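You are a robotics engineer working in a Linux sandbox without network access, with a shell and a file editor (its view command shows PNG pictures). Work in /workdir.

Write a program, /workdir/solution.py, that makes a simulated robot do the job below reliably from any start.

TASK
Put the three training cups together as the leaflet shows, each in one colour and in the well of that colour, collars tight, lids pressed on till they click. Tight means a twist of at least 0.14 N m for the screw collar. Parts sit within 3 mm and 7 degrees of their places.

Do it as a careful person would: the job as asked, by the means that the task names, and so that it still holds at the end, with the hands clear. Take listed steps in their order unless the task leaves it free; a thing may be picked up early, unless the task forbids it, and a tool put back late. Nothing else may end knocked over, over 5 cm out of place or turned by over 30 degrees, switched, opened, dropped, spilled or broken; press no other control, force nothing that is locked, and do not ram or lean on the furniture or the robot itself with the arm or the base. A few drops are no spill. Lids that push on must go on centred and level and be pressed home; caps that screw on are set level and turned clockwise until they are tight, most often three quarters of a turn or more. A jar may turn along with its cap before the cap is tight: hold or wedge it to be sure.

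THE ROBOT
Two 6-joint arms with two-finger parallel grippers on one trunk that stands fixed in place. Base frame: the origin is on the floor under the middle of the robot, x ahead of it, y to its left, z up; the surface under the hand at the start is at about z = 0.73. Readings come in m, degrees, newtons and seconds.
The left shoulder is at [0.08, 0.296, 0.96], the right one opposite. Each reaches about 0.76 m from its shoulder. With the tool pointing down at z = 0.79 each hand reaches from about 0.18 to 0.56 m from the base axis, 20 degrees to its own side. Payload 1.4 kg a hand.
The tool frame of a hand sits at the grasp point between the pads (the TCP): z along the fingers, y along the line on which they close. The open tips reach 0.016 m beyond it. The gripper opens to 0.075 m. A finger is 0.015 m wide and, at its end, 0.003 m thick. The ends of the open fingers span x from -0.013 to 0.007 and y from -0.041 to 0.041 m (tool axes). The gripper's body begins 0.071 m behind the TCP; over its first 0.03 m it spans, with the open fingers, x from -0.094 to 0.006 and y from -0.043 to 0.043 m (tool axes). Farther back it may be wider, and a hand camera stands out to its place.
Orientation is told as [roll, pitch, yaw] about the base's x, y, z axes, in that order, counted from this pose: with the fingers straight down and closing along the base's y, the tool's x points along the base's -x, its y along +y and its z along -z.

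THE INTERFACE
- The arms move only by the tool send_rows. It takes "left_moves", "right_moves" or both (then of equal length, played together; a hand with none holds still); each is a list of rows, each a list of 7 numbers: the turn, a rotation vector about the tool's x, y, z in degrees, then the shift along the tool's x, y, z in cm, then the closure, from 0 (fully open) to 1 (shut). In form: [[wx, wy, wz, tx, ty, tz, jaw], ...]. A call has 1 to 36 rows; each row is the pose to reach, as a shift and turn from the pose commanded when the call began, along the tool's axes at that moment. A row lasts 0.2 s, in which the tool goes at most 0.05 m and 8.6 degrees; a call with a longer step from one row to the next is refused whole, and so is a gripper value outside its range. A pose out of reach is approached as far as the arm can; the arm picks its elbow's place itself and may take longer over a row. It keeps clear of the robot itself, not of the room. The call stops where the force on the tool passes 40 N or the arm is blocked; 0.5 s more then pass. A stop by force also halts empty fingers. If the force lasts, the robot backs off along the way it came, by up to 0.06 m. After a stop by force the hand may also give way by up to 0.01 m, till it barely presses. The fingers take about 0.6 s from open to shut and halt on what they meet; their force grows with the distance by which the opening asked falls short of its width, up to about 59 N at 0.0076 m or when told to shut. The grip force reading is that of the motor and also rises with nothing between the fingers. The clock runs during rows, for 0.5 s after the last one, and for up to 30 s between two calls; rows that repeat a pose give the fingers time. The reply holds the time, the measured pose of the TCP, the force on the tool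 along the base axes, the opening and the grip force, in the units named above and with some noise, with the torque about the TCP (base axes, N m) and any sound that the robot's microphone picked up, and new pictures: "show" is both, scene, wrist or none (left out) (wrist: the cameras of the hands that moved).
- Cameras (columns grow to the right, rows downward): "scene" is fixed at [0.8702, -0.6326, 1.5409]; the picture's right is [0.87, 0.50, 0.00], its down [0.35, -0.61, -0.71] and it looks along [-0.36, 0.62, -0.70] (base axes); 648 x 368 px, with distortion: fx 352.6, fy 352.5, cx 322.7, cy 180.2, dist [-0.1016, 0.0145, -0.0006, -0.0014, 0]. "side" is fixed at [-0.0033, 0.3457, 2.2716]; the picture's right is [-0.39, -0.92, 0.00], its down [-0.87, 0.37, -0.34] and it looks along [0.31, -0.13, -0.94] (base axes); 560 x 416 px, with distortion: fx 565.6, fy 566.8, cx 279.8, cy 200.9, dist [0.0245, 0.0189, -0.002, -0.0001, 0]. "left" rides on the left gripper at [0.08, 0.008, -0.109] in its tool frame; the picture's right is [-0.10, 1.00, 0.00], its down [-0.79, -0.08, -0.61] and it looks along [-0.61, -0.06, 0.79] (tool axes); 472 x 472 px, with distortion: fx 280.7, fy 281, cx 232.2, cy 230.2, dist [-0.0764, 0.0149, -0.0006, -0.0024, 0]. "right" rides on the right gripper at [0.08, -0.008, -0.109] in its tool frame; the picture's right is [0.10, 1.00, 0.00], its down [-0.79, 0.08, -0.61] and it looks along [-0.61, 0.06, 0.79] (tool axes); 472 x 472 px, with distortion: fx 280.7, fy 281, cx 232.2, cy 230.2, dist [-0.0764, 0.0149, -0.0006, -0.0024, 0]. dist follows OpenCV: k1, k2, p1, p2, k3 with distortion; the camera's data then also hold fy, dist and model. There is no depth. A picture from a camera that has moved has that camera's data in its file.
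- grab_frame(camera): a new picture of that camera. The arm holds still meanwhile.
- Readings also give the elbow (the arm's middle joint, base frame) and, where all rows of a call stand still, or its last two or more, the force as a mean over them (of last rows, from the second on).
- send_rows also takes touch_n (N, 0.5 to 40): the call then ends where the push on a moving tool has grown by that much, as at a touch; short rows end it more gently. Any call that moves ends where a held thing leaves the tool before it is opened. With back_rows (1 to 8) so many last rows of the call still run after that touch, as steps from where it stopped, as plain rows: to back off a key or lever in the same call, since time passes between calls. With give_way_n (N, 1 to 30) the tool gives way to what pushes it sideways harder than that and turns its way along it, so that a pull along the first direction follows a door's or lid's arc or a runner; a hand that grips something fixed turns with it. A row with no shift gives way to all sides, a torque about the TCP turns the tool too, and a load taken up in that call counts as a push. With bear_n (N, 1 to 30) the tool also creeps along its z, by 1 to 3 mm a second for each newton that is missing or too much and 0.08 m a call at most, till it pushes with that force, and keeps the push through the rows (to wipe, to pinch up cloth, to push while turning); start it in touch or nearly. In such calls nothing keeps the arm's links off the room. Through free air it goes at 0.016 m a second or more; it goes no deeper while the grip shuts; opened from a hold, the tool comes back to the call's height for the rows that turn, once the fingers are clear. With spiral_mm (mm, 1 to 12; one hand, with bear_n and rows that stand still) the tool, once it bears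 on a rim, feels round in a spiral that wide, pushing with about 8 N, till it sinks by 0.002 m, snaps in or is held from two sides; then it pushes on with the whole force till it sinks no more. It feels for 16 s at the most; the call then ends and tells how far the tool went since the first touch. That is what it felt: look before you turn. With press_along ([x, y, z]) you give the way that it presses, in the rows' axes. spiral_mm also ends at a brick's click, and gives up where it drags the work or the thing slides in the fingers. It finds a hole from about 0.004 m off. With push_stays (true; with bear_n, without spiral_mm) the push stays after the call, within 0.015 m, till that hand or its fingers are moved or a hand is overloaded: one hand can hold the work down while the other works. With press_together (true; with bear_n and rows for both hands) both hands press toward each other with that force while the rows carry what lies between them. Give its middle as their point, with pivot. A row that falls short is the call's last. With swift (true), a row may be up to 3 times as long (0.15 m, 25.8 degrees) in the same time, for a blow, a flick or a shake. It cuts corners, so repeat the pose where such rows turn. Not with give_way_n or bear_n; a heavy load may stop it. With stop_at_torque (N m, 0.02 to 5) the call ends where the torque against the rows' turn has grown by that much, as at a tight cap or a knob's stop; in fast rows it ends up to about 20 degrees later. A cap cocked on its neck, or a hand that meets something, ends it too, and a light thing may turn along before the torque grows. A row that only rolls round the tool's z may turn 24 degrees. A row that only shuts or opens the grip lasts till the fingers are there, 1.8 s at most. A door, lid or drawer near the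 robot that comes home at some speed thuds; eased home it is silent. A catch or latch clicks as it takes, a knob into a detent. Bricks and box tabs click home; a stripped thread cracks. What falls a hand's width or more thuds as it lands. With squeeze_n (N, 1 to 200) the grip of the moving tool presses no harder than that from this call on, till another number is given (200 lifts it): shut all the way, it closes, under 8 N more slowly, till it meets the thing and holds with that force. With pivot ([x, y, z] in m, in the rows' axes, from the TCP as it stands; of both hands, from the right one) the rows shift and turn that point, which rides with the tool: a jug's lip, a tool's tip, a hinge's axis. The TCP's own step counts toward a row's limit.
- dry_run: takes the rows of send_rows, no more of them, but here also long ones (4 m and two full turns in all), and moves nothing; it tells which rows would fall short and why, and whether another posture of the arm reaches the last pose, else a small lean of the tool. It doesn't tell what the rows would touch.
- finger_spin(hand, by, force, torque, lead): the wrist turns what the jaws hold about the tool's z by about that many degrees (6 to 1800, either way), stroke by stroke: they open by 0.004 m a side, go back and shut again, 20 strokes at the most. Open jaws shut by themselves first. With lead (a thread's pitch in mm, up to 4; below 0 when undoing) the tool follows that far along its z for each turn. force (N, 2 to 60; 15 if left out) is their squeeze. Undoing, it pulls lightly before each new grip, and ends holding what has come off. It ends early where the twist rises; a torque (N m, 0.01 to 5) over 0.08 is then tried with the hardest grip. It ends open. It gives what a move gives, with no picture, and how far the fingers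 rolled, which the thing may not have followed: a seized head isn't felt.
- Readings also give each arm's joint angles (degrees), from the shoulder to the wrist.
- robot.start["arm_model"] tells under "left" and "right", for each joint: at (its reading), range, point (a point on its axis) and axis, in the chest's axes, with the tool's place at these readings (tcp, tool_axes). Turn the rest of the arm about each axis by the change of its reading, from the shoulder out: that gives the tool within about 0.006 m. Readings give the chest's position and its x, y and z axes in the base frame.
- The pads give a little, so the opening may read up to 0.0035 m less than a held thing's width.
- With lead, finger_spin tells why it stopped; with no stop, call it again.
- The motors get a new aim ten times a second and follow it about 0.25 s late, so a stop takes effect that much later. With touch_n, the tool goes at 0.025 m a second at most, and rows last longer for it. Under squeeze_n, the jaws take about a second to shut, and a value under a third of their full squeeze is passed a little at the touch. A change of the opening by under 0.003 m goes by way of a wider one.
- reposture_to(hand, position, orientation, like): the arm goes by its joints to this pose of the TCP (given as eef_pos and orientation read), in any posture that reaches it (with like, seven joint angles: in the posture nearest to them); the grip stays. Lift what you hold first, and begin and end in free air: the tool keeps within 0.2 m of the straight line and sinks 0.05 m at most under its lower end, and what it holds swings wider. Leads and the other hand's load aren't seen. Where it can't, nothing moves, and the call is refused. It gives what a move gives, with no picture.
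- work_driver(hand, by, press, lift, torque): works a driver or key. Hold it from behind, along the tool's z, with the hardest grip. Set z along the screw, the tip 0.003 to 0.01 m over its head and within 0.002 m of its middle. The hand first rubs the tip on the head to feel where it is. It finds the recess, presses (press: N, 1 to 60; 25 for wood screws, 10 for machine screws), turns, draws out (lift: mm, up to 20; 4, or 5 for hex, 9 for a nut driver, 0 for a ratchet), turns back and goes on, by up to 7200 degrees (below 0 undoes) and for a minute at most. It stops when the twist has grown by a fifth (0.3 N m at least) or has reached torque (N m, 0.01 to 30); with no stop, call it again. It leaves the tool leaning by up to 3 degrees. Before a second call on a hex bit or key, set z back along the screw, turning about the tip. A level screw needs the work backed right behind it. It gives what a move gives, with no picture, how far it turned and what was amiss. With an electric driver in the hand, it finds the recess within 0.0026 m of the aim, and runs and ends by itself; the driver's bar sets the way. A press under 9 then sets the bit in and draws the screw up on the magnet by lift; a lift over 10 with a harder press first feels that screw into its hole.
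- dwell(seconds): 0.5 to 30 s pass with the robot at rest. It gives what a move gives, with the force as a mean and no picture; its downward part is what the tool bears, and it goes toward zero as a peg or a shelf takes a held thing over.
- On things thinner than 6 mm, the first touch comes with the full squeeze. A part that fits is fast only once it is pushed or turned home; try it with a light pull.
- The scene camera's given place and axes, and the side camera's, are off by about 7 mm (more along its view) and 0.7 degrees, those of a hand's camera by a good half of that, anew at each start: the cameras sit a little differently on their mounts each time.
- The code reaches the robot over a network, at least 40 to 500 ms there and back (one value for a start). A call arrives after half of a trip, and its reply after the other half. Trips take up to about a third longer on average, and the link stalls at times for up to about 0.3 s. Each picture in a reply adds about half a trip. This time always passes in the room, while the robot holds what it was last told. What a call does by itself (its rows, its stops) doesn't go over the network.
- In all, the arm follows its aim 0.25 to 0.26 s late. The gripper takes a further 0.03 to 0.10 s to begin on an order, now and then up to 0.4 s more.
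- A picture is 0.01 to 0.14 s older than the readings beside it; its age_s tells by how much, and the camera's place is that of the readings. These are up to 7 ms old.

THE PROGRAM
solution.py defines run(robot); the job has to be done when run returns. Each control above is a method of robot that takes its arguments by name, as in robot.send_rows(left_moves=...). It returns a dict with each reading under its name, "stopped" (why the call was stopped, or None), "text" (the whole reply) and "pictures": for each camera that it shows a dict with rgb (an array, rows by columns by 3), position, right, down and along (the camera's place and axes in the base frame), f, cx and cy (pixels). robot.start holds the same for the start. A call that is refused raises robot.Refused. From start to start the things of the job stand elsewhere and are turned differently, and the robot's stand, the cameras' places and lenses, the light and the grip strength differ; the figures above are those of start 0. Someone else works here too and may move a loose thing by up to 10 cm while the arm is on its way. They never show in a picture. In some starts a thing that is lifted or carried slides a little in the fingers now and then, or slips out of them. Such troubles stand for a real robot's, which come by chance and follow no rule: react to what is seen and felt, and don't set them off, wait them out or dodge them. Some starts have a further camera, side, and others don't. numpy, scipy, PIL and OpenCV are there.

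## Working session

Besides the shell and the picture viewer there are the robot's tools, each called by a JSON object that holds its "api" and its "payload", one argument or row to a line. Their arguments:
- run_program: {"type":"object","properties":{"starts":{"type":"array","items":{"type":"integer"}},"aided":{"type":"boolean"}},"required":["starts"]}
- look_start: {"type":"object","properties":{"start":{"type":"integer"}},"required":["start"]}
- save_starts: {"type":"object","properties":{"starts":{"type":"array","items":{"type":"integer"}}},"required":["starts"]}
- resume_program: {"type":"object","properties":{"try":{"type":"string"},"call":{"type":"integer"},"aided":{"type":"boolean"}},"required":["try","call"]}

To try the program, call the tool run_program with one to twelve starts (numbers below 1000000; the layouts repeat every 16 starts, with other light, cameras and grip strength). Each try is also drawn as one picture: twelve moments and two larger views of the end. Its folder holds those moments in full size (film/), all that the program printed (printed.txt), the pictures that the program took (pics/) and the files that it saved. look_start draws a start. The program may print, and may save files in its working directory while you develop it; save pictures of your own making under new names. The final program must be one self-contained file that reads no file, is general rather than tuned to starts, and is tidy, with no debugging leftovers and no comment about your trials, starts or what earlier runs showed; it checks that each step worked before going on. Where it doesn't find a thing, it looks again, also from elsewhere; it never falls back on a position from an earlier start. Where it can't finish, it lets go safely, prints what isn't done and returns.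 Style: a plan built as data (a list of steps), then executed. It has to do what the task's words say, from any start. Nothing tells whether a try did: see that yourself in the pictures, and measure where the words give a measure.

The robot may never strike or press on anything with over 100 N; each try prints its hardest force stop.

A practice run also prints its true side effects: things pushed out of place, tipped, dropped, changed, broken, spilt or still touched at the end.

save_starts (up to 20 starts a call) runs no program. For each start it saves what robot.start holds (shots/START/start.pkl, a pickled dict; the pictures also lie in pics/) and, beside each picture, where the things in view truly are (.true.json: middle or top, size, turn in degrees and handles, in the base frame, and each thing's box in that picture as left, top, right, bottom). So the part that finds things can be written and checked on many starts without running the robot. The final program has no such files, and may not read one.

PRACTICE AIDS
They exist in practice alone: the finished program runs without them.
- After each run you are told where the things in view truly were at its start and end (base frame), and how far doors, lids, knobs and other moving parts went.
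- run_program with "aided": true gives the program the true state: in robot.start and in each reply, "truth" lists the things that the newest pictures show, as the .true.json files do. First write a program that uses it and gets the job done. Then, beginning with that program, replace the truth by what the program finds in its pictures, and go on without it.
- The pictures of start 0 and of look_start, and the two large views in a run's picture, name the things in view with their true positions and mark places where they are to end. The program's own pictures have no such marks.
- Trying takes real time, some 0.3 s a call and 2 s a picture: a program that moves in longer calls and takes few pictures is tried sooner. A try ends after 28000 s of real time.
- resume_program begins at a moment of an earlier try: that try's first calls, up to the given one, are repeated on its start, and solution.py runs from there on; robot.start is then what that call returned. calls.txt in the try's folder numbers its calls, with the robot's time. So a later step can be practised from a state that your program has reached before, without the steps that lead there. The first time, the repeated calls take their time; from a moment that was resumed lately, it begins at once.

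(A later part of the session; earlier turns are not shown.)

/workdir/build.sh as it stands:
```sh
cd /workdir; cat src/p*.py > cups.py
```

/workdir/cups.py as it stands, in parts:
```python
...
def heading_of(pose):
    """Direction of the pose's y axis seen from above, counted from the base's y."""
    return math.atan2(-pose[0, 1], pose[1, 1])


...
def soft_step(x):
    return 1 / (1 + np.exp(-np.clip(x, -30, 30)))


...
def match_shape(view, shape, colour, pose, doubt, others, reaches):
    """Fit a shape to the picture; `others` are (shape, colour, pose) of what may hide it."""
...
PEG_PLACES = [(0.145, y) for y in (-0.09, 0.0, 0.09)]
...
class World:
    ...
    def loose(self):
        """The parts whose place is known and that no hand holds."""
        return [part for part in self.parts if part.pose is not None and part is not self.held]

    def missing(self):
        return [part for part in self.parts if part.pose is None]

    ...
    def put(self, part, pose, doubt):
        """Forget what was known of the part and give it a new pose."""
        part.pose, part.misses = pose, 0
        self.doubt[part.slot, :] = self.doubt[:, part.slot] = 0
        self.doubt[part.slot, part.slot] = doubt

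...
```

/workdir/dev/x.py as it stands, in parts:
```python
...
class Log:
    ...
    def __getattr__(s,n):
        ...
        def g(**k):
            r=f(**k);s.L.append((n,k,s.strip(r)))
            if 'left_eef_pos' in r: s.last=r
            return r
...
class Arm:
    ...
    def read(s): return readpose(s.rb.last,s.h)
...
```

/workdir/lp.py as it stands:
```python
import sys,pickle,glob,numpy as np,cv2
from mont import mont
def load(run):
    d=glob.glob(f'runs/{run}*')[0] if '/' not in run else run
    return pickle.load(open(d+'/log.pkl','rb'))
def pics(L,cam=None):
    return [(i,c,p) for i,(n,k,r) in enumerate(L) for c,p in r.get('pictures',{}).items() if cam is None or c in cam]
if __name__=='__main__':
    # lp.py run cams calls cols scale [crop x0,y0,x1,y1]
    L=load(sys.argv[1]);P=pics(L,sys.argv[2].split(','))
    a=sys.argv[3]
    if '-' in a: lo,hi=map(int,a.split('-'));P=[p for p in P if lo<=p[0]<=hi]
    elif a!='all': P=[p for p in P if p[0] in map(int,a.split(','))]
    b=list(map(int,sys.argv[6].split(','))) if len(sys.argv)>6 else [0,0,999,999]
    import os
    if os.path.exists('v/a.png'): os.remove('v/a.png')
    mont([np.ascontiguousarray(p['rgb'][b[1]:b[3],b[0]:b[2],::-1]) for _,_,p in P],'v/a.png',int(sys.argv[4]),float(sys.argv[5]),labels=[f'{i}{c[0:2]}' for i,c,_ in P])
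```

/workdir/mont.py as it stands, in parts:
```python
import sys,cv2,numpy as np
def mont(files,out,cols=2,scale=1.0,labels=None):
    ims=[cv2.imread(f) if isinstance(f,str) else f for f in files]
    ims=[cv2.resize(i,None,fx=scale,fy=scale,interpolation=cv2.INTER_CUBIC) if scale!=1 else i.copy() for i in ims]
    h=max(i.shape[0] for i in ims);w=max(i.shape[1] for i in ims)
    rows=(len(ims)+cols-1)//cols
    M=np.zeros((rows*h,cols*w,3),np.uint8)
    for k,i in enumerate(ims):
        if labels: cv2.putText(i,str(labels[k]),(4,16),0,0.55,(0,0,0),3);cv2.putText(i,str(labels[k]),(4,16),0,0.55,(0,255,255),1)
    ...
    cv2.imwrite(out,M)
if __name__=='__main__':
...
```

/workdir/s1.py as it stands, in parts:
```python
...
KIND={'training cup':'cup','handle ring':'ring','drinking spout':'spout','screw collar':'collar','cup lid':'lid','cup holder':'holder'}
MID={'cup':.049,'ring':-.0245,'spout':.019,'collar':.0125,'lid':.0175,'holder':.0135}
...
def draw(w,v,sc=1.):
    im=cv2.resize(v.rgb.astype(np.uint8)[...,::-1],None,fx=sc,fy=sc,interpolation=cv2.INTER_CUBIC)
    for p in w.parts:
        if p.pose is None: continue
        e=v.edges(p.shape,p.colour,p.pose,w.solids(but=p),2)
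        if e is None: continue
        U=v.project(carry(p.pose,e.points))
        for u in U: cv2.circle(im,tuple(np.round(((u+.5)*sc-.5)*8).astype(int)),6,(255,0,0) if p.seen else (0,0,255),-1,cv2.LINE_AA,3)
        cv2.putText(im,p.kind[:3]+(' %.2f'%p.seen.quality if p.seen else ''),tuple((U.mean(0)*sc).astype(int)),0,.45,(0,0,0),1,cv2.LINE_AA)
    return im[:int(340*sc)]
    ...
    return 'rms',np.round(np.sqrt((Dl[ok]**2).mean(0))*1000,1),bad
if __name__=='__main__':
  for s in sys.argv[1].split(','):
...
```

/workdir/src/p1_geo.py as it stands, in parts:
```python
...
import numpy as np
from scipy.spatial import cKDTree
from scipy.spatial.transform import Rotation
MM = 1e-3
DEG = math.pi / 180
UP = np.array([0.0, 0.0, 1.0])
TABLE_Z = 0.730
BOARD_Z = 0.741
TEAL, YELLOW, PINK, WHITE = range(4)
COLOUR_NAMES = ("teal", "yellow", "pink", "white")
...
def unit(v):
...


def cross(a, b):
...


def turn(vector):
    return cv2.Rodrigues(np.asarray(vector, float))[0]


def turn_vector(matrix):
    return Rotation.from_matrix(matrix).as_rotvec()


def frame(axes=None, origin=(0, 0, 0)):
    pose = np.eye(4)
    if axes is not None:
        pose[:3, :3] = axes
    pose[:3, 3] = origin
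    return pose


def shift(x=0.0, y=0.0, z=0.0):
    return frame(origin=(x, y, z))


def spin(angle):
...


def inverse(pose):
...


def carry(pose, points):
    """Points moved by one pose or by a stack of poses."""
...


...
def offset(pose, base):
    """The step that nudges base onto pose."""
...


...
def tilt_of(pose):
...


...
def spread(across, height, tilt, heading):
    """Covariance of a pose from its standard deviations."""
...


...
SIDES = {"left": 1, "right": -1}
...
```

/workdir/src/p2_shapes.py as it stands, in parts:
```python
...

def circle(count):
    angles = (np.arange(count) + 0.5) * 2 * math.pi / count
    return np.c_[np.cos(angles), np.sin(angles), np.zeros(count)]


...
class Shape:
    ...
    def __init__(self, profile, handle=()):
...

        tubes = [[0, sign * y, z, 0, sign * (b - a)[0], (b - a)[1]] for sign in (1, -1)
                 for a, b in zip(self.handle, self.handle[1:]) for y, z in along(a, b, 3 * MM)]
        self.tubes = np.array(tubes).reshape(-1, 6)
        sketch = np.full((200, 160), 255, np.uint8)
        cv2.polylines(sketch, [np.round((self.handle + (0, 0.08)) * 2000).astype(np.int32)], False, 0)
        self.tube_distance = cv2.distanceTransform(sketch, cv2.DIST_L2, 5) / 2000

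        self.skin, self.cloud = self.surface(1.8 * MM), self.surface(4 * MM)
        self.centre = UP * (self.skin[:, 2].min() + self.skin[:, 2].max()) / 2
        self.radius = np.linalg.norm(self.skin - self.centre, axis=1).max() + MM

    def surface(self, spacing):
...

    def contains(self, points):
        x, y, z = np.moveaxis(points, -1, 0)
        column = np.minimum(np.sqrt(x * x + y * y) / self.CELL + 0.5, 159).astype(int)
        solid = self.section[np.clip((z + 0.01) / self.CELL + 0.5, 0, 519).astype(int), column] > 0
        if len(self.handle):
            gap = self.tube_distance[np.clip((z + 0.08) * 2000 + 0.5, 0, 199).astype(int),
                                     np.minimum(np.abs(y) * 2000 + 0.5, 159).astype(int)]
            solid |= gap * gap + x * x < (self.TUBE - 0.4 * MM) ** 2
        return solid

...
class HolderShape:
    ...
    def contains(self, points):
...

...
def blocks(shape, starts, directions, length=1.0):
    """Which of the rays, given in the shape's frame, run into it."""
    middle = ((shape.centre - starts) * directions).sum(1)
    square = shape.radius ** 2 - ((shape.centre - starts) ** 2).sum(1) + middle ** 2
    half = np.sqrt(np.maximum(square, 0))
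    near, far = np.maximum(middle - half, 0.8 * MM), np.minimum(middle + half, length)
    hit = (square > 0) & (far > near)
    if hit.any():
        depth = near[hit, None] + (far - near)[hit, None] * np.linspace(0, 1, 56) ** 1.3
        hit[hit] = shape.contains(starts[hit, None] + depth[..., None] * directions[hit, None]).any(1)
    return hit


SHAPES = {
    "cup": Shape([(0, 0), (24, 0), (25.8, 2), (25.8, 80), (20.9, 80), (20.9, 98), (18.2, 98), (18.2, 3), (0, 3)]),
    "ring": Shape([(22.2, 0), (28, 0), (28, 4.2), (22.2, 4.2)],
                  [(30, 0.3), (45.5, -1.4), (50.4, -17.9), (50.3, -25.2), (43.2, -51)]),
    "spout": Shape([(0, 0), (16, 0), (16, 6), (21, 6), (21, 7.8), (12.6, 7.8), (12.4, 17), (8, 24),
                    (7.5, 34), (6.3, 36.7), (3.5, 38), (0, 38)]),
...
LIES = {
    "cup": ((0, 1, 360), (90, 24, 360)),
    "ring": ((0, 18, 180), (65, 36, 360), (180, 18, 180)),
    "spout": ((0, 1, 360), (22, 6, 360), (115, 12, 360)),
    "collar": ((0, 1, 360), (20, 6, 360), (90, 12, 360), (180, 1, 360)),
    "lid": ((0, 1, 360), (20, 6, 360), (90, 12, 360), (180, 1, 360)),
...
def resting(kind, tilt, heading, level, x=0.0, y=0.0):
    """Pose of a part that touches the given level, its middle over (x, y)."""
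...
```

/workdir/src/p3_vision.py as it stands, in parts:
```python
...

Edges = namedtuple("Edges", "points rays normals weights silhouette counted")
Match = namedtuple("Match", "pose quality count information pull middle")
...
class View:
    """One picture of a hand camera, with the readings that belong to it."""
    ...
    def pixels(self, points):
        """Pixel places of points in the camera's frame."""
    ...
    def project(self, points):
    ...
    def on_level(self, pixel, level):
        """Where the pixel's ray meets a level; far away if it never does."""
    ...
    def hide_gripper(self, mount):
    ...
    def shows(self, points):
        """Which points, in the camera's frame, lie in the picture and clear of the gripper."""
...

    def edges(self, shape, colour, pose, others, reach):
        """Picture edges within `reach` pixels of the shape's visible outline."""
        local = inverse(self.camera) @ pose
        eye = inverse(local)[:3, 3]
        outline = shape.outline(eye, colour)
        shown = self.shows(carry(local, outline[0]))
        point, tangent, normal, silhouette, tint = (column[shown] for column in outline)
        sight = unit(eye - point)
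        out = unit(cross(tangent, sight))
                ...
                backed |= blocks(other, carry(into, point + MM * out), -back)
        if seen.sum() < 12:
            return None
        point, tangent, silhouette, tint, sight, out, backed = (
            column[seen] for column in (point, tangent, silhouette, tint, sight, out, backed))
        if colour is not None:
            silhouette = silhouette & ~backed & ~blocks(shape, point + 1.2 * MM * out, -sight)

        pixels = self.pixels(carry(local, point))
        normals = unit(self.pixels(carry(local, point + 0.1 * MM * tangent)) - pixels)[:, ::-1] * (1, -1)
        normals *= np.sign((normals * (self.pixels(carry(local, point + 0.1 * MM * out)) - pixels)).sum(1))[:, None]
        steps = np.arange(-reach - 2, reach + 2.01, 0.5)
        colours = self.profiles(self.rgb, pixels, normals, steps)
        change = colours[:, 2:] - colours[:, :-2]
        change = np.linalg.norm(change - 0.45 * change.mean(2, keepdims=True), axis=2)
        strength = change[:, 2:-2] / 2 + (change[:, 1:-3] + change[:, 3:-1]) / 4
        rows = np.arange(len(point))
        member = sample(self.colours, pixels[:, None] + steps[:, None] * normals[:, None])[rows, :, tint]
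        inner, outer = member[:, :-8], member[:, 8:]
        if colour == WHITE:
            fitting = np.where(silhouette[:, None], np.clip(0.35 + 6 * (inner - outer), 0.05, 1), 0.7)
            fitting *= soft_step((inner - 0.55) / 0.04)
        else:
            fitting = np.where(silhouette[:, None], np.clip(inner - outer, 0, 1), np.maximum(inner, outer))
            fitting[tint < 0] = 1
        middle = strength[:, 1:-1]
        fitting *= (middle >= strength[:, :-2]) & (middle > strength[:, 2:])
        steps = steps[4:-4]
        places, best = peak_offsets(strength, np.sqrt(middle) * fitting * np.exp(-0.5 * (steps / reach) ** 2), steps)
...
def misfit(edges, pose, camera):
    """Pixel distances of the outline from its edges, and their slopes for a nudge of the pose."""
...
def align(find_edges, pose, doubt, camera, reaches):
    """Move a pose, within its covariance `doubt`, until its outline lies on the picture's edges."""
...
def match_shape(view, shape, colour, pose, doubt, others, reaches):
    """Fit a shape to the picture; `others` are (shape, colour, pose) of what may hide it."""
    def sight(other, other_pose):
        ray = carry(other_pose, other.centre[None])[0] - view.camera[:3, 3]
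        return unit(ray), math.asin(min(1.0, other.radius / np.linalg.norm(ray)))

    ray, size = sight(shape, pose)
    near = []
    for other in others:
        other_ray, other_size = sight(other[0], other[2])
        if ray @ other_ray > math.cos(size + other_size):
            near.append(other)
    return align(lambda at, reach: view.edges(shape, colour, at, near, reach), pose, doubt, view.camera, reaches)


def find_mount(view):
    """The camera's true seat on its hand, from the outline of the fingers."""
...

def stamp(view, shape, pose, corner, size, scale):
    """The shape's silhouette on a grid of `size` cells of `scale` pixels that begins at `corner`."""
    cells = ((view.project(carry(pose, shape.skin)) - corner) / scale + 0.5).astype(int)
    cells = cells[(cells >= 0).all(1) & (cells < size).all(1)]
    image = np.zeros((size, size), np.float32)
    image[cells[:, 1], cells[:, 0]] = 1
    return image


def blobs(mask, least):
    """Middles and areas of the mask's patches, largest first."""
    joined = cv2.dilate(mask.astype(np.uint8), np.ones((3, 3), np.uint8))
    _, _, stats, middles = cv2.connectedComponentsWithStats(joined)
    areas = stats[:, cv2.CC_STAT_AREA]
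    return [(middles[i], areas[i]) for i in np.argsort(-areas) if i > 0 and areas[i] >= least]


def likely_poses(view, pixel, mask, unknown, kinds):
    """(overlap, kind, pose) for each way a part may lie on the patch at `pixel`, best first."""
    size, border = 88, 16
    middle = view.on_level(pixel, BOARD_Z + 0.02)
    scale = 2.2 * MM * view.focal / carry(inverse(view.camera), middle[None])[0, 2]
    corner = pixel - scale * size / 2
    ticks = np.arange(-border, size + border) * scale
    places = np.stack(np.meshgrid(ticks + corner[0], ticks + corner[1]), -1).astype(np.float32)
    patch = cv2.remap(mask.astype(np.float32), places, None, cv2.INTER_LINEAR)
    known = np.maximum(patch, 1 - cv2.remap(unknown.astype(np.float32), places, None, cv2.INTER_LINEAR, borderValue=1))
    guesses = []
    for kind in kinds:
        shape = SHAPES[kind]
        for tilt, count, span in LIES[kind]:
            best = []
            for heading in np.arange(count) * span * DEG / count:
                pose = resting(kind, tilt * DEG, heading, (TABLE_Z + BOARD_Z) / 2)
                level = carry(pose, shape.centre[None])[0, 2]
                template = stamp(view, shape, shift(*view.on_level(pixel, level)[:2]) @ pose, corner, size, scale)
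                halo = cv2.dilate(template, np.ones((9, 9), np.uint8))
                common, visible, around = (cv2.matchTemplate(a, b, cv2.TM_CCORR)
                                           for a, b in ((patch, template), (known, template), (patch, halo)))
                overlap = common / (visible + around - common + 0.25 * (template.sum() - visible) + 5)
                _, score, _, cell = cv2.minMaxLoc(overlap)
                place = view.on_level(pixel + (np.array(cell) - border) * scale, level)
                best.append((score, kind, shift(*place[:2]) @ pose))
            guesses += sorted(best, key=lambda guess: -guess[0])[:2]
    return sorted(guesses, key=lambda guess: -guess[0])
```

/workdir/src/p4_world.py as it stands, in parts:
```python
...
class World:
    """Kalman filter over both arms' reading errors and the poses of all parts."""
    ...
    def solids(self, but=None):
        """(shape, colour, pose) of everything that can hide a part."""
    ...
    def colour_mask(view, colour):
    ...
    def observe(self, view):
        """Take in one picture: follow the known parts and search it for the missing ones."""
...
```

```bash
cd /workdir; cat > ed.py <<'E'
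import sys
def sub(f,a,b,n=1):
    p='/workdir/src/'+f;s=open(p).read()
    assert s.count(a)>=1,(f,a[:60])
    assert n!=1 or s.count(a)==1,('many',f,a[:60])
    open(p,'w').write(s.replace(a,b))
def between(f,a,b,new):
    p='/workdir/src/'+f;s=open(p).read();i=s.index(a);j=s.index(b,i) if b else len(s)
    open(p,'w').write(s[:i]+new+s[j:])
G,S,V,W,P,X='p1_geo.py','p2_shapes.py','p3_vision.py','p4_world.py','p5_plan.py','p6_exec.py'
E
python3 - <<'E'
from ed import *
between(G,'def turn(vector)','def frame(','''def turn(vector):
    """Rotation matrix of a rotation vector."""
    x, y, z = (float(part) for part in vector)
    angle = math.sqrt(x * x + y * y + z * z) + 1e-12
    a, b, c = math.sin(angle) / angle, 2 * (math.sin(angle / 2) / angle) ** 2, math.cos(angle)
    return np.array([[c + b * x * x, b * x * y - a * z, b * x * z + a * y],
                     [b * x * y + a * z, c + b * y * y, b * y * z - a * x],
                     [b * x * z - a * y, b * y * z + a * x, c + b * z * z]])


def turn_vector(matrix):
    (xx, xy, xz), (yx, yy, yz), (zx, zy, zz) = matrix.tolist()
    axis, cos = np.array([zy - yz, xz - zx, yx - xy]) / 2, (xx + yy + zz - 1) / 2
    if cos < -0.99:
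        return Rotation.from_matrix(matrix).as_rotvec()
    sin = math.hypot(*axis) + 1e-12
    return axis * math.atan2(sin, cos) / sin


''')
sub(G,'from scipy.spatial import cKDTree','from scipy import fft\nfrom scipy.spatial import cKDTree')
sub(S,'''        self.skin, self.cloud = self.surface(1.8 * MM), self.surface(4 * MM)
        self.centre = UP * (self.skin[:, 2].min() + self.skin[:, 2].max()) / 2
        self.radius = np.linalg.norm(self.skin - self.centre, axis=1).max() + MM
''','''        self.cloud = self.surface(4 * MM)
        self.centre = UP * (self.cloud[:, 2].min() + self.cloud[:, 2].max()) / 2
        self.radius = np.linalg.norm(self.cloud - self.centre, axis=1).max() + MM
''')
sub(S,"np.linspace(0, 1, 56) ** 1.3","RAY_STEPS")
sub(S,"def circle(count):","RAY_STEPS = np.linspace(0, 1, 48, dtype=np.float32) ** 1.3\n\n\ndef circle(count):")
between(S,"        depth = near[hit, None]","    return hit","""        first = (starts[hit] + near[hit, None] * directions[hit]).T.astype(np.float32)
        run = ((far - near)[hit, None] * directions[hit]).T.astype(np.float32)
        hit[hit] = shape.contains(*(first[..., None] + run[..., None] * RAY_STEPS)).any(1)
""")
sub(S,'''    def contains(self, points):
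        x, y, z = np.moveaxis(points, -1, 0)
''','''    def contains(self, x, y, z):
''',2)
between(V,"    def edges(self, shape","        pixels = self.pixels(carry(local, point))",'''    def outline(self, shape, colour, pose, others):
        """The part of the shape's outline that nothing hides."""
        local = inverse(self.camera) @ pose
        eye = inverse(local)[:3, 3]
        outline = shape.outline(eye, colour)
        shown = self.shows(carry(local, outline[0]))
        point, tangent, normal, silhouette, tint = (column[shown] for column in outline)
        sight = unit(eye - point)
        out = unit(cross(tangent, sight))
        out *= np.sign((out * normal).sum(1))[:, None]
        seen = ~blocks(shape, point + 0.5 * MM * (out + sight) + 0.3 * MM * normal, sight)
        for other, other_colour, other_pose in others:
            into = inverse(other_pose) @ pose
            back = sight @ into[:3, :3].T
            for margin in (-MM, MM):
                seen[seen] = ~blocks(other, carry(into, (point + margin * out)[seen]), back[seen], np.linalg.norm(eye))
            if other_colour == colour:
                edge = seen & silhouette
                silhouette[edge] = ~blocks(other, carry(into, (point + MM * out)[edge]), -back[edge])
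        if colour is not None:
            edge = seen & silhouette
            silhouette[edge] = ~blocks(shape, (point + 1.2 * MM * out)[edge], -sight[edge])
        return Outline(pose, *(column[seen] for column in (point, tangent, out, silhouette, tint)))

    def edges(self, outline, pose, reach):
        """Picture edges within `reach` pixels of the outline, put at the pose."""
        _, point, tangent, out, silhouette, tint = outline
        if len(point) < 12:
            return None
        local = inverse(self.camera) @ pose
''')
sub(V,"        if colour == WHITE:\n            fitting","        if tint[0] == WHITE:\n            fitting")
sub(V,'Edges = namedtuple(','Outline = namedtuple("Outline", "pose points tangents outwards silhouette colours")\nEdges = namedtuple(')
sub(V,'''    return align(lambda at, reach: view.edges(shape, colour, at, near, reach), pose, doubt, view.camera, reaches)
''','''    outline = view.outline(shape, colour, pose, near)

    def find_edges(at, reach):
        nonlocal outline
        step = offset(at, outline.pose)
        if np.linalg.norm(step[:3]) > 4 * MM or np.linalg.norm(step[3:]) > 3 * DEG:
            outline = view.outline(shape, colour, at, near)
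        return view.edges(outline, at, reach)

    return align(find_edges, pose, doubt, view.camera, reaches)
''')
between(V,"def stamp(","def blobs(",'''def stamp(view, shape, pose, corner, size, scale):
    """The shape's silhouette on a grid of `size` cells of `scale` pixels that begins at `corner`."""
    cells = np.clip((view.project(carry(pose, shape.cloud)) - corner) / scale + 0.5, 0, size - 1).astype(int)
    image = np.zeros((size, size), np.float32)
    image[cells[:, 1], cells[:, 0]] = 1
    return cv2.morphologyEx(image, cv2.MORPH_CLOSE, np.ones((3, 3), np.uint8))


''')
between(V,"def likely_poses(",None,'''def likely_poses(view, pixel, mask, unknown, kinds):
    """(overlap, kind, pose) for each way a part may lie on the patch at `pixel`, best first."""
    size, slack = 64, 11
    middle = view.on_level(pixel, BOARD_Z + 0.02)
    scale = 2.8 * MM * view.focal / carry(inverse(view.camera), middle[None])[0, 2]
    corner = pixel - scale * size / 2
    ticks = (np.arange(size) - slack) * scale
    places = np.stack(np.meshgrid(*np.roll(ticks + slack * scale + corner[:, None], slack, 1)), -1).astype(np.float32)
    patch = cv2.remap(mask.astype(np.float32), places, None, cv2.INTER_LINEAR)
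    known = np.maximum(patch, 1 - cv2.remap(unknown.astype(np.float32), places, None, cv2.INTER_LINEAR, borderValue=1))
    patch, known = fft.rfft2(patch), fft.rfft2(known)
    guesses = []
    for kind in kinds:
        shape = SHAPES[kind]
        for tilt, count, span in LIES[kind]:
            pose = resting(kind, tilt * DEG, 0, (TABLE_Z + BOARD_Z) / 2)
            level = carry(pose, shape.centre[None])[0, 2]
            poses = [spin(heading) @ pose for heading in np.arange(count) * span * DEG / count]
            place = shift(*view.on_level(pixel, level)[:2])
            stamps = np.array([stamp(view, shape, place @ pose, corner, size, scale) for pose in poses])
            halos = np.array([cv2.dilate(image, np.ones((7, 7), np.uint8)) for image in stamps])
            inner, outer = fft.rfft2(stamps).conj(), fft.rfft2(halos).conj()
            common, visible, around = (fft.irfft2(product)[:, :2 * slack + 1, :2 * slack + 1]
                                       for product in (patch * inner, known * inner, patch * outer))
            unseen = stamps.sum((1, 2), keepdims=True) - visible
            overlap = common / (visible + around - common + 0.25 * unseen + 5)
            for i in np.argsort(-overlap.max((1, 2)))[:2]:
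                _, score, _, cell = cv2.minMaxLoc(overlap[i].copy())
                place = view.on_level(pixel + (np.array(cell) - slack) * scale, level)
                guesses.append((score, kind, shift(*place[:2]) @ poses[i]))
    return sorted(guesses, key=lambda guess: -guess[0])

''')
sub(V,'''    ticks = (np.arange(size) - slack) * scale
    places = np.stack(np.meshgrid(*np.roll(ticks + slack * scale + corner[:, None], slack, 1)), -1).astype(np.float32)
''','''    ticks = np.roll(np.arange(size), slack) * scale
    places = np.stack(np.meshgrid(ticks + corner[0], ticks + corner[1]), -1).astype(np.float32)
''')
E
sed -i 's/e=v.edges(p.shape,p.colour,p.pose,w.solids(but=p),2)/e=v.outline(p.shape,p.colour,p.pose,w.solids(but=p))/; s/if e is None: continue/if len(e.points)<5: continue/' s1.py
cat > s2.py <<'E'
import cups,sys
from s1 import *
om=cups.match_shape
NAME={id(s):k for k,s in SHAPES.items()}
def ex(self,view,colour,guesses):
    print('  blob',COLOUR_NAMES[colour],np.round(guesses[0][2][:2,3],2),end=': ')
    for o,k,p in guesses[:4]:
        m=om(view,SHAPES[k],colour,p,spread(15*MM,6*MM,10*DEG,15*DEG),self.solids(),(8,6,4,3,2))
        print(f'{k}{tilt_of(p)/DEG:.0f} o{o:.2f}',m and f'q{m.quality:.2f} n{m.count:.0f} t{tilt_of(m.pose)/DEG:.0f}',end=' | ')
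    print();oe(self,view,colour,guesses)
oe=World.explain;World.explain=ex
L=load('018_start'+sys.argv[1]);w=World()
R=[(i,r,h) for i,(n,k,r) in enumerate(L[:16]) for h in SIDES if h in r.get('pictures',{})]
for h in SIDES: w.mounts[h],q=find_mount(View(L[0][2],h));print(q)
for i,r,h in R[2:]:
    if i in map(int,sys.argv[2].split(',')): print(i);w.observe(View(r,h))
E
sh build.sh; export OMP_NUM_THREADS=1 OPENBLAS_NUM_THREADS=1; python3 s1.py 20; python3 s2.py 20 3,4,10,11
```

```text
20 23.8s rms [6.9 1.3 6. ] ['MISSING teal cup', 'MISSING yellow cup', 'MISSING teal lid', 'teal ring [1.9 1.1 2.5] t0 n7', 'pink ring [ 23.4 -17.6 -16.8] t-1 n1', 'spout [3.3 0.6 0.8] t1 n4', 'spout [ 4.4 -0.3 -0.2] t-1 n6', 'spout [ 5.8  0.6 -0.5] t0 n3', 'teal collar [ 5.  -0.  -1.9] t2 n2', 'yellow collar [2.9 0.8 0.1] t1 n5', 'yellow lid [-21.1  -3.5  20.2] t68 n1', 'pink lid [-4.8 -1.4  2.6] t98 n1']
0.8599186870633181
0.9357206852008361
3
  blob teal [0.47 0.14]: collar90 o0.66 q0.13 n74 t79 | collar90 o0.66 q0.40 n67 t95 | lid90 o0.65 q0.31 n88 t98 | lid90 o0.65 q0.39 n70 t99 | 
  blob teal [0.59 0.37]: collar90 o0.30 q0.38 n36 t86 | collar90 o0.29 q0.34 n101 t95 | lid90 o0.26 q0.40 n36 t87 | lid90 o0.26 q0.40 n27 t87 | 
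  blob yellow [0.58 0.45]: cup90 o0.82 q0.29 n182 t87 | cup90 o0.80 q0.32 n126 t97 | cup0 o0.79 q0.46 n179 t4 | lid20 o0.77 q0.29 n78 t22 | 
  blob yellow [0.6  0.19]: ring0 o0.50 q0.80 n199 t1 | ring0 o0.41 q0.79 n201 t1 | ring180 o0.38 q0.43 n200 t169 | ring180 o0.36 q0.43 n201 t169 | 
  blob yellow [0.47 0.05]: collar90 o0.60 q0.07 n84 t91 | collar90 o0.59 q0.18 n101 t65 | lid90 o0.54 q0.26 n76 t95 | lid90 o0.53 q0.31 n45 t97 | 
  blob pink [0.34 0.23]: cup0 o0.89 q0.77 n187 t1 | lid20 o0.76 q0.39 n76 t20 | lid20 o0.76 q0.39 n76 t18 | lid90 o0.72 q0.37 n113 t100 | 
  blob pink [ 0.35 -0.03]: collar90 o0.51 q0.27 n58 t84 | collar90 o0.49 q0.58 n28 t98 | collar20 o0.49 q0.13 n43 t33 | collar20 o0.47 q0.60 n28 t23 | 
  blob pink [ 0.47 -0.04]: collar90 o0.48 q0.10 n118 t70 | collar90 o0.47 q0.04 n68 t86 | collar20 o0.44 q0.43 n78 t41 | collar20 o0.43 q0.42 n80 t41 | 
  blob white [0.39 0.19]: spout115 o0.47 q0.14 n133 t115 | spout115 o0.47 q0.16 n141 t107 | spout22 o0.45 q0.13 n108 t15 | spout22 o0.44 q0.13 n104 t28 | 
  blob white [0.51 0.46]: spout115 o0.62 q0.17 n146 t112 | spout115 o0.60 q0.20 n141 t119 | spout22 o0.54 q0.13 n103 t26 | spout22 o0.51 q0.17 n114 t18 | 
  blob white [0.63 0.42]: spout22 o0.65 q0.27 n97 t24 | spout115 o0.64 q0.17 n102 t117 | spout22 o0.62 q0.30 n100 t25 | spout115 o0.62 q0.33 n106 t104 | 
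  blob white [0.53 0.53]: spout115 o0.65 q0.24 n73 t119 | spout115 o0.63 q0.14 n99 t120 | spout22 o0.62 q0.27 n82 t34 | spout22 o0.61 q0.23 n60 t24 | 
  blob white [0.42 0.17]: spout22 o0.44 q0.10 n105 t22 | spout115 o0.42 q0.46 n86 t115 | spout115 o0.41 q0.10 n92 t95 | spout22 o0.40 q0.12 n110 t37 | 
  blob white [0.65 0.19]: spout115 o0.78 q0.09 n87 t108 | spout115 o0.78 q0.22 n57 t121 | spout0 o0.73 q0.27 n117 t6 | spout22 o0.72 q0.35 n56 t24 | 
  blob white [0.65 0.19]: spout115 o0.41 q0.17 n73 t105 | spout115 o0.40 q0.15 n82 t102 | spout22 o0.37 q0.17 n76 t27 | spout0 o0.36 q0.12 n62 t12 | 
  blob white [0.65 0.17]: spout115 o0.74 q0.08 n50 t104 | spout115 o0.73 q0.14 n39 t119 | spout22 o0.66 q0.16 n39 t27 | spout22 o0.65 q0.26 n55 t18 | 
4
  blob teal [0.7  0.32]: cup90 o0.86 q0.25 n180 t90 | cup90 o0.83 q0.44 n127 t89 | cup0 o0.81 q0.58 n185 t4 | lid20 o0.76 q0.47 n82 t19 | 
  blob teal [0.47 0.13]: collar90 o0.47 q0.15 n56 t95 | collar90 o0.45 q0.27 n84 t88 | collar20 o0.41 q0.60 n31 t61 | lid90 o0.40 q0.04 n38 t91 | 
  blob yellow [0.59 0.39]: cup90 o0.79 q0.34 n181 t83 | cup90 o0.78 q0.37 n128 t96 | lid90 o0.77 q0.40 n78 t83 | lid90 o0.76 q0.38 n112 t83 | 
  blob white [0.56 0.11]: spout115 o0.60 q0.26 n86 t145 | spout22 o0.60 q0.28 n116 t25 | spout115 o0.59 q0.26 n97 t137 | spout22 o0.59 q0.26 n103 t27 | 
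  blob white [0.36 0.22]: spout115 o0.31 q0.31 n72 t115 | spout115 o0.29 q0.22 n63 t110 | spout22 o0.27 q0.26 n83 t19 | spout22 o0.26 q0.29 n76 t15 | 
  blob white [0.33 0.53]: spout115 o0.46 q0.21 n144 t117 | spout115 o0.45 q0.20 n149 t117 | spout22 o0.45 q0.18 n115 t27 | spout22 o0.44 q0.17 n104 t18 | 
  blob white [0.33 0.2 ]: spout115 o0.21 q0.03 n22 t117 | spout115 o0.19 q0.07 n13 t116 | spout22 o0.18 q0.03 n22 t20 | spout22 o0.17 q0.04 n11 t22 | 
  blob white [0.41 0.14]: spout22 o0.48 q0.18 n93 t23 | spout22 o0.46 q0.19 n67 t24 | spout115 o0.44 q0.13 n52 t123 | spout0 o0.44 q0.28 n88 t11 | 
  blob white [0.52 0.16]: spout115 o0.66 q0.18 n108 t118 | spout115 o0.65 q0.20 n87 t108 | spout22 o0.64 q0.22 n127 t13 | spout22 o0.64 q0.24 n97 t22 | 
  blob white [0.63 0.38]: spout115 o0.20 q0.28 n136 t107 | spout115 o0.20 q0.31 n139 t107 | spout22 o0.12 q0.28 n99 t28 | spout22 o0.12 q0.17 n149 t54 | 
  blob white [0.39 0.14]: spout115 o0.70 q0.24 n72 t115 | spout115 o0.70 q0.28 n43 t110 | spout0 o0.66 q0.38 n40 t9 | spout22 o0.65 q0.48 n40 t11 | 
10
  blob teal [ 0.37 -0.2 ]: lid90 o0.75 q0.29 n80 t82 | collar90 o0.75 q0.27 n138 t108 | lid90 o0.75 q0.26 n80 t77 | collar90 o0.74 q0.30 n142 t80 | 
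  blob teal [ 0.5 -0.4]: collar90 o0.49 q0.26 n123 t87 | collar90 o0.49 q0.35 n138 t94 | lid90 o0.47 q0.19 n119 t90 | lid90 o0.47 q0.19 n109 t103 | 
  blob teal [ 0.6  -0.05]: collar90 o0.37 q0.39 n56 t93 | collar90 o0.36 q0.31 n49 t82 | ring65 o0.35 q0.52 n60 t75 | ring65 o0.33 q0.50 n49 t81 | 
  blob yellow [ 0.48 -0.35]: lid90 o0.77 q0.46 n80 t70 | collar90 o0.76 q0.29 n140 t78 | collar90 o0.75 q0.29 n133 t103 | lid90 o0.75 q0.33 n113 t108 | 
  blob yellow [ 0.53 -0.18]: collar20 o0.68 q0.77 n177 t1 | collar0 o0.67 q0.77 n185 t2 | collar20 o0.67 q0.77 n178 t2 | collar90 o0.66 q0.48 n148 t101 | 
  blob yellow [0.46 0.01]: collar90 o0.47 q0.30 n67 t89 | collar90 o0.47 q0.29 n73 t72 | collar20 o0.43 q0.36 n76 t40 | collar20 o0.42 q0.44 n68 t44 | 
  blob pink [ 0.35 -0.04]: collar0 o0.73 q0.74 n190 t2 | collar20 o0.72 q0.72 n190 t2 | collar20 o0.72 q0.72 n191 t2 | collar90 o0.71 q0.33 n146 t76 | 
  blob pink [ 0.66 -0.15]: lid90 o0.86 q0.59 n113 t106 | lid90 o0.86 q0.63 n113 t104 | collar90 o0.85 q0.44 n168 t112 | collar0 o0.85 q0.36 n192 t18 | 
  blob pink [ 0.44 -0.05]: collar90 o0.62 q0.36 n60 t86 | collar90 o0.62 q0.25 n78 t79 | collar20 o0.60 q0.31 n79 t18 | collar20 o0.59 q0.33 n79 t8 | 
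  blob white [ 0.42 -0.03]: spout115 o0.53 q0.21 n111 t104 | spout115 o0.53 q0.17 n117 t118 | spout22 o0.48 q0.32 n104 t30 | spout22 o0.47 q0.24 n58 t27 | 
  blob white [ 0.51 -0.43]: spout115 o0.37 q0.24 n149 t129 | spout115 o0.36 q0.35 n139 t108 | spout22 o0.33 q0.30 n112 t12 | spout22 o0.32 q0.26 n111 t9 | 
  blob white [ 0.61 -0.29]: spout0 o0.87 q0.81 n132 t1 | spout115 o0.84 q0.53 n127 t103 | spout22 o0.81 q0.80 n133 t1 | spout22 o0.80 q0.81 n132 t1 | 
  blob white [ 0.6  -0.39]: spout22 o0.82 q0.80 n136 t28 | spout115 o0.76 q0.46 n140 t114 | spout22 o0.75 q0.80 n136 t28 | spout115 o0.71 q0.50 n141 t94 | 
  blob white [ 0.46 -0.36]: spout115 o0.24 q0.23 n149 t116 | spout115 o0.23 q0.14 n140 t103 | spout22 o0.19 q0.23 n110 t35 | spout22 o0.18 q0.23 n110 t31 | 
  blob white [ 0.38 -0.19]: spout115 o0.10 q0.10 n153 t110 | spout115 o0.10 q0.18 n149 t100 | spout22 o0.08 q0.08 n114 t22 | spout22 o0.08 q0.15 n136 t36 | 
  blob white [ 0.54 -0.36]: spout115 o0.47 q0.20 n139 t107 | spout115 o0.43 q0.15 n148 t119 | spout22 o0.40 q0.23 n136 t26 | spout22 o0.40 q0.18 n104 t29 | 
  blob white [ 0.46 -0.36]: spout115 o0.29 q0.23 n148 t116 | spout115 o0.28 q0.20 n146 t127 | spout22 o0.25 q0.22 n128 t12 | spout22 o0.25 q0.19 n136 t30 | 
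  blob white [ 0.41 -0.31]: spout115 o0.22 q0.13 n149 t118 | spout115 o0.21 q0.11 n149 t123 | spout22 o0.18 q0.15 n138 t43 | spout22 o0.17 q0.12 n121 t43 | 
11
  blob teal [ 0.35 -0.22]: collar90 o0.81 q0.30 n125 t100 | collar90 o0.80 q0.32 n143 t75 | lid90 o0.80 q0.31 n108 t99 | lid90 o0.80 q0.42 n80 t81 | 
  blob teal [ 0.51 -0.42]: collar0 o0.69 q0.78 n190 t2 | collar20 o0.68 q0.76 n188 t2 | lid90 o0.67 q0.49 n113 t98 | collar90 o0.67 q0.41 n168 t74 | 
  blob yellow [ 0.49 -0.35]: lid90 o0.81 q0.65 n80 t73 | lid90 o0.81 q0.49 n113 t108 | collar90 o0.80 q0.41 n143 t76 | collar0 o0.79 q0.34 n190 t16 | 
  blob white [ 0.42 -0.32]: spout115 o0.33 q0.14 n137 t103 | spout115 o0.32 q0.14 n141 t109 | spout22 o0.28 q0.16 n136 t37 | spout22 o0.27 q0.13 n137 t25 | 
  blob white [ 0.51 -0.44]: spout115 o0.24 q0.15 n128 t100 | spout115 o0.23 q0.17 n130 t108 | spout22 o0.21 q0.17 n127 t24 | spout22 o0.19 q0.15 n123 t21 | 
  blob white [ 0.42 -0.33]: spout115 o0.34 q0.17 n137 t97 | spout115 o0.32 q0.11 n140 t112 | spout22 o0.28 q0.18 n140 t50 | spout22 o0.28 q0.19 n138 t52 | 
```

```bash
cd /workdir; cat > s3.py <<'E'
from s1 import *
ims=[]
for s,i,h in eval(sys.argv[1]):
    L=load(s);v=View(L[i][2],h);c=v.colours
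    o=c[...,0:1]*[200,200,0]+c[...,1:2]*[0,220,255]+c[...,2:3]*[200,80,255]+World.colour_mask(v,WHITE)[...,None]*[255,255,255]*(c[...,:3].max(2,keepdims=True)<.5)
    ims+=[v.rgb.astype(np.uint8)[:330,:,::-1].copy(),np.clip(o,0,255).astype(np.uint8)[:330]]
mont(ims,'v/a.png',4,.9)
E
python3 s3.py "[('018_start20',3,'left'),('018_start20',10,'right'),('018_start17',10,'right'),('018_start21',10,'right'),('018_start23',3,'left'),('018_start24',10,'right'),('018_start26',10,'right'),('018_start30',10,'right')]"
```

```text
(no output)
```

View /workdir/v/a.png

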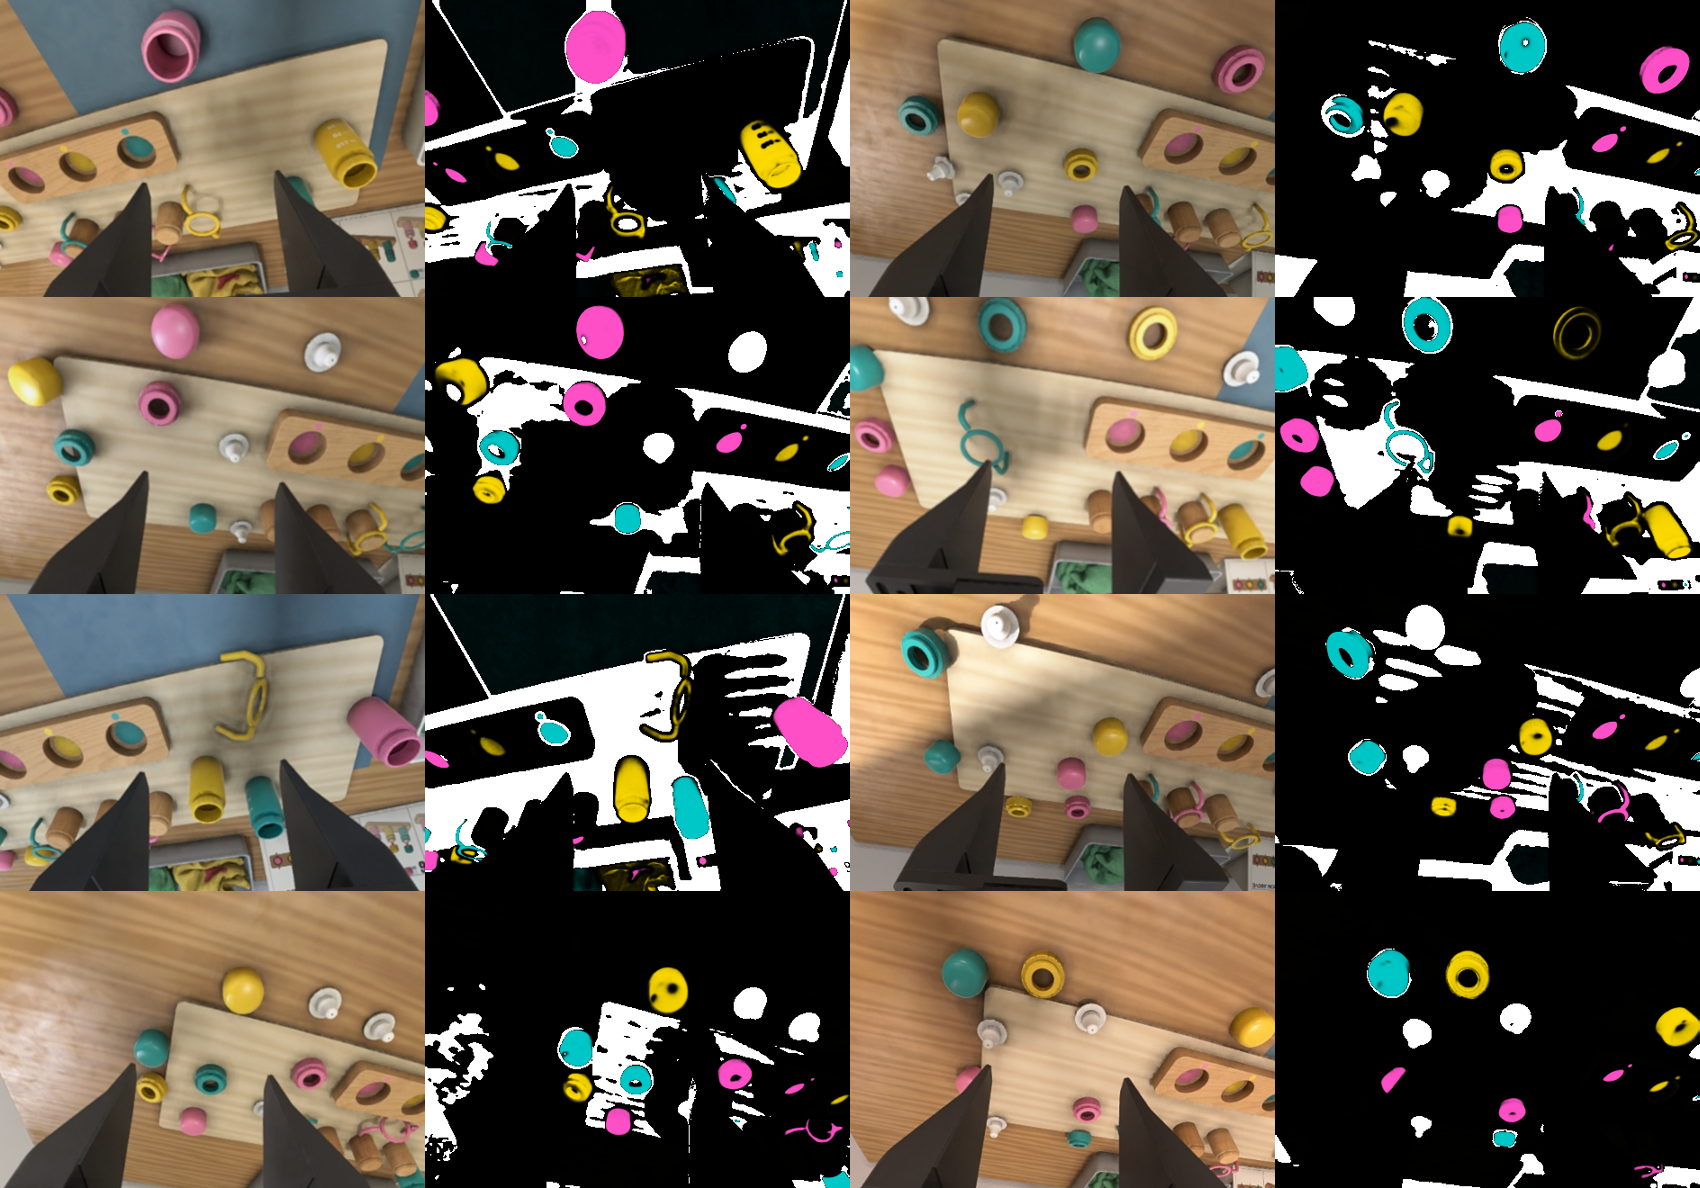

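```bash
cd /workdir; cat > s4.py <<'E'
# truth-initialised tracking -> cameras + poses for every logged view (lab/*.pkl)
from s1 import *
import cups,os
os.makedirs('lab',exist_ok=True)
def seed(w,L):
    first={}
    for n,k,r in L[:16] if len(L)<60 else L:
        for t in r.get('truth',[]):
            if t['name'] in KIND: first.setdefault((KIND[t['name']],tuple(np.round(t['centre'],2))),t)
    return [(k[0],t) for k,t in first.items()]
def run(name):
    L=load(name);T=seed(World(),L)
    R=[(i,r,h) for i,(n,k,r) in enumerate(L) for h in SIDES if h in r.get('pictures',{}) and 'left_eef_pos' in r and i>0]
    w=World();w.detect=lambda v,c:None
    for h in SIDES: w.mounts[h],q=find_mount(View(L[0][2],h))
    t=[t for k,t in T if k=='holder'][0]
    w.put(w.holder,shift(*t['centre'][:2],BOARD_Z),spread(.0003,.0002,.001,.002));w.board=w.holder.pose
    for i,r,h in R: w.observe(View(r,h))
    assert w.holder.pose is not None
    todo=[(k,t) for k,t in T if k!='holder']
    for rep in range(2):
      for i,r,h in R:
        v=View(r,h);w.observe(v)
        for k,t in list(todo):
            c=np.array(t['centre'])
            if not v.shows(carry(inverse(v.camera),c[None]))[0] or np.linalg.norm(c-v.camera[:3,3])>.42: continue
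            best=None
            for p in w.missing():
                if p.kind!=k: continue
                heads=[0] if t['tilt']<3 and k!='ring' else [(t['yaw']+90)*DEG] if t['tilt']<12 and k=='ring' else np.arange(12)*30*DEG
                for hd in heads:
                    A=turn((0,0,hd))@turn((0,t['tilt']*DEG*(len(heads)>1),0))
                    m=match_shape(v,p.shape,p.colour,frame(A,c-A[:,2]*MID[k]),spread(.004,.003,6*DEG,10*DEG),w.solids(),(6,4,3,2))
                    if m and m.count>60 and (best is None or m.quality>best[1].quality): best=p,m
                if k=='spout': break
            if best and best[1].quality>.55:
                p,m=best;A=m.pose[:3,:3]
                w.put(p,frame(A,c-A[:,2]*MID[k]),spread(.0007,.0005,(.2 if t['tilt']<1 else 3)*DEG,5*DEG))
                if t['tilt']<1: p.pose=frame(turn((0,0,heading_of(m.pose))),c-UP*MID[k])
                p.sightings=5;todo.remove((k,t))
    out=[]
    for i,r,h in R:
        v=View(r,h);w.observe(v);out.append((i,h,v.camera,[(p.kind,p.colour,p.pose,p.seen and p.seen.quality) for p in w.loose()]))
    pickle.dump((name,w.mounts,w.board,w.errors,out),open(f'lab/{name}.pkl','wb'))
    print(name,[str(p) for p in w.missing()],[(k,t['centre']) for k,t in todo],flush=True)
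if __name__=='__main__':
    for n in sys.argv[1:]: run(n)
E
python3 - <<'E'
from ed import *
between(V,"        yellow = (soft_step(","        pink =","""        yellow = soft_step(((2 * green - red - blue) / (red + 20) - 0.25) / 0.03) * soft_step((red - 0.95 * green) / 4)
""")
E
sh build.sh; export OMP_NUM_THREADS=1 OPENBLAS_NUM_THREADS=1; (python3 s4.py 018_start{17,20,21,23,24} 004_start{0,3} > o1.txt 2>&1 & python3 s4.py 018_start{25,26,28,29,30} 004_start{10,13} >o2.txt 2>&1; wait); cat o1.txt o2.txt
```

```text
018_start17 ['teal ring', 'yellow ring'] [('ring', [0.59, 0.176, 0.77]), ('ring', [0.6, 0.08, 0.771])]
018_start20 ['teal cup', 'teal ring'] [('ring', [0.6, -0.05, 0.771])]
018_start21 ['yellow cup', 'pink cup', 'teal ring', 'yellow ring', 'pink ring'] [('ring', [0.484, -0.343, 0.77]), ('cup', [0.594, 0.114, 0.79]), ('ring', [0.6, 0.03, 0.771])]
018_start23 ['teal cup', 'teal ring'] []
018_start24 ['yellow cup', 'pink cup', 'teal ring', 'pink ring', 'spout', 'pink lid'] [('ring', [0.6, -0.05, 0.771]), ('spout', [0.573, -0.33, 0.76]), ('ring', [0.6, 0.04, 0.771])]
004_start0 ['yellow cup', 'pink cup', 'yellow ring', 'pink ring', 'yellow collar', 'yellow lid', 'pink lid'] [('cup', [0.343, 0.296, 0.779]), ('collar', [0.685, -0.344, 0.751]), ('lid', [0.558, -0.097, 0.758])]
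004_start3 ['yellow cup', 'pink cup', 'teal ring', 'yellow ring', 'pink ring'] [('ring', [0.6, -0.1, 0.771])]
018_start25 ['teal cup', 'yellow cup', 'pink cup', 'yellow ring', 'yellow lid'] [('cup', [0.539, 0.527, 0.79]), ('ring', [0.645, 0.298, 0.752])]
018_start26 ['yellow cup', 'yellow ring'] [('ring', [0.61, 0.453, 0.77])]
018_start28 ['teal cup', 'yellow cup', 'teal ring', 'yellow ring', 'pink ring', 'yellow lid'] [('ring', [0.645, -0.138, 0.77]), ('cup', [0.337, 0.345, 0.779]), ('ring', [0.6, 0.3, 0.77])]
018_start29 ['teal cup', 'teal ring', 'yellow ring', 'yellow collar'] [('ring', [0.604, 0.288, 0.77]), ('collar', [0.362, -0.335, 0.742])]
018_start30 ['yellow cup', 'yellow ring', 'yellow lid'] []
004_start10 ['teal cup', 'yellow cup', 'yellow lid'] []
004_start13 ['teal cup', 'yellow cup', 'teal ring', 'yellow ring'] [('cup', [0.351, 0.389, 0.779]), ('cup', [0.303, 0.455, 0.779])]
```

```bash
cd /workdir; cat > s5.py <<'E'
from s1 import *
def support(v,shape,col,pose,others,sc=3,doubt=spread(.003,.002,3*DEG,5*DEG),half=70):
    m=match_shape(v,shape,col,pose,doubt,others,(6,4,3,2))
    if m is None: return None
    o=v.outline(shape,col,m.pose,others);e=v.edges(o,m.pose,2)
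    if e is None: return None
    r,_=misfit(e,m.pose,v.camera);U=v.project(carry(m.pose,e.points));c=np.round(U.mean(0)).astype(int)
    half=int(max(np.ptp(U,axis=0))*.6+4);sc=400/(2*half)
    im=cv2.warpAffine(v.rgb.astype(np.uint8)[...,::-1].copy(),np.array([[sc,0,(half-c[0])*sc],[0,sc,(half-c[1])*sc]],float),(400,400),flags=cv2.INTER_CUBIC)
    for u,w,x,s in zip(U,e.weights,r,e.silhouette):
        cv2.circle(im,tuple(np.round((u-c+half)*sc*8).astype(int)),12 if s else 8,(0,0,255) if w<.5 else (255,0,0) if abs(x)<.9 else (0,0,0),-1,cv2.LINE_AA,3)
    cv2.putText(im,'%.2f'%m.quality,(5,390),0,.7,(0,0,0),2);return im
if __name__=='__main__':
  ims=[];rs=np.random.RandomState(int(sys.argv[3]) if len(sys.argv)>3 else 0)
  for kind in sys.argv[1].split(','):
    C=[]
    for f in sorted(glob.glob('lab/*.pkl')):
        name,mounts,board,_,out=pickle.load(open(f,'rb'))
        for i,h,cam,P in out:
            for k,c,p,q in P:
                x=carry(inverse(cam),p[None,:3,3])[0]
                if k==kind and .05<x[2]<.25 and abs(x[0])<.6*x[2] and -.6*x[2]<x[1]<-.1*x[2]: C.append((name,mounts,board,i,h,cam,P,k,c,p))
    for j in rs.permutation(len(C))[:int(sys.argv[2])]:
        name,mounts,board,i,h,cam,P,k,c,p=C[j];v=View(load(name)[i][2],h);v.hide_gripper(mounts[h]);v.camera=cam
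        im=support(v,SHAPES[k],c,p,[(SHAPES[a],b,d) for a,b,d,_ in P if d is not p]+[(SHAPES['peg'],-1,board@shift(*x)) for x in PEG_PLACES])
        if im is not None: ims.append(im)
  mont(ims,'v/a.png',4,1)
E
python3 s5.py cup,ring,lid 4
```

```text
(no output)
```

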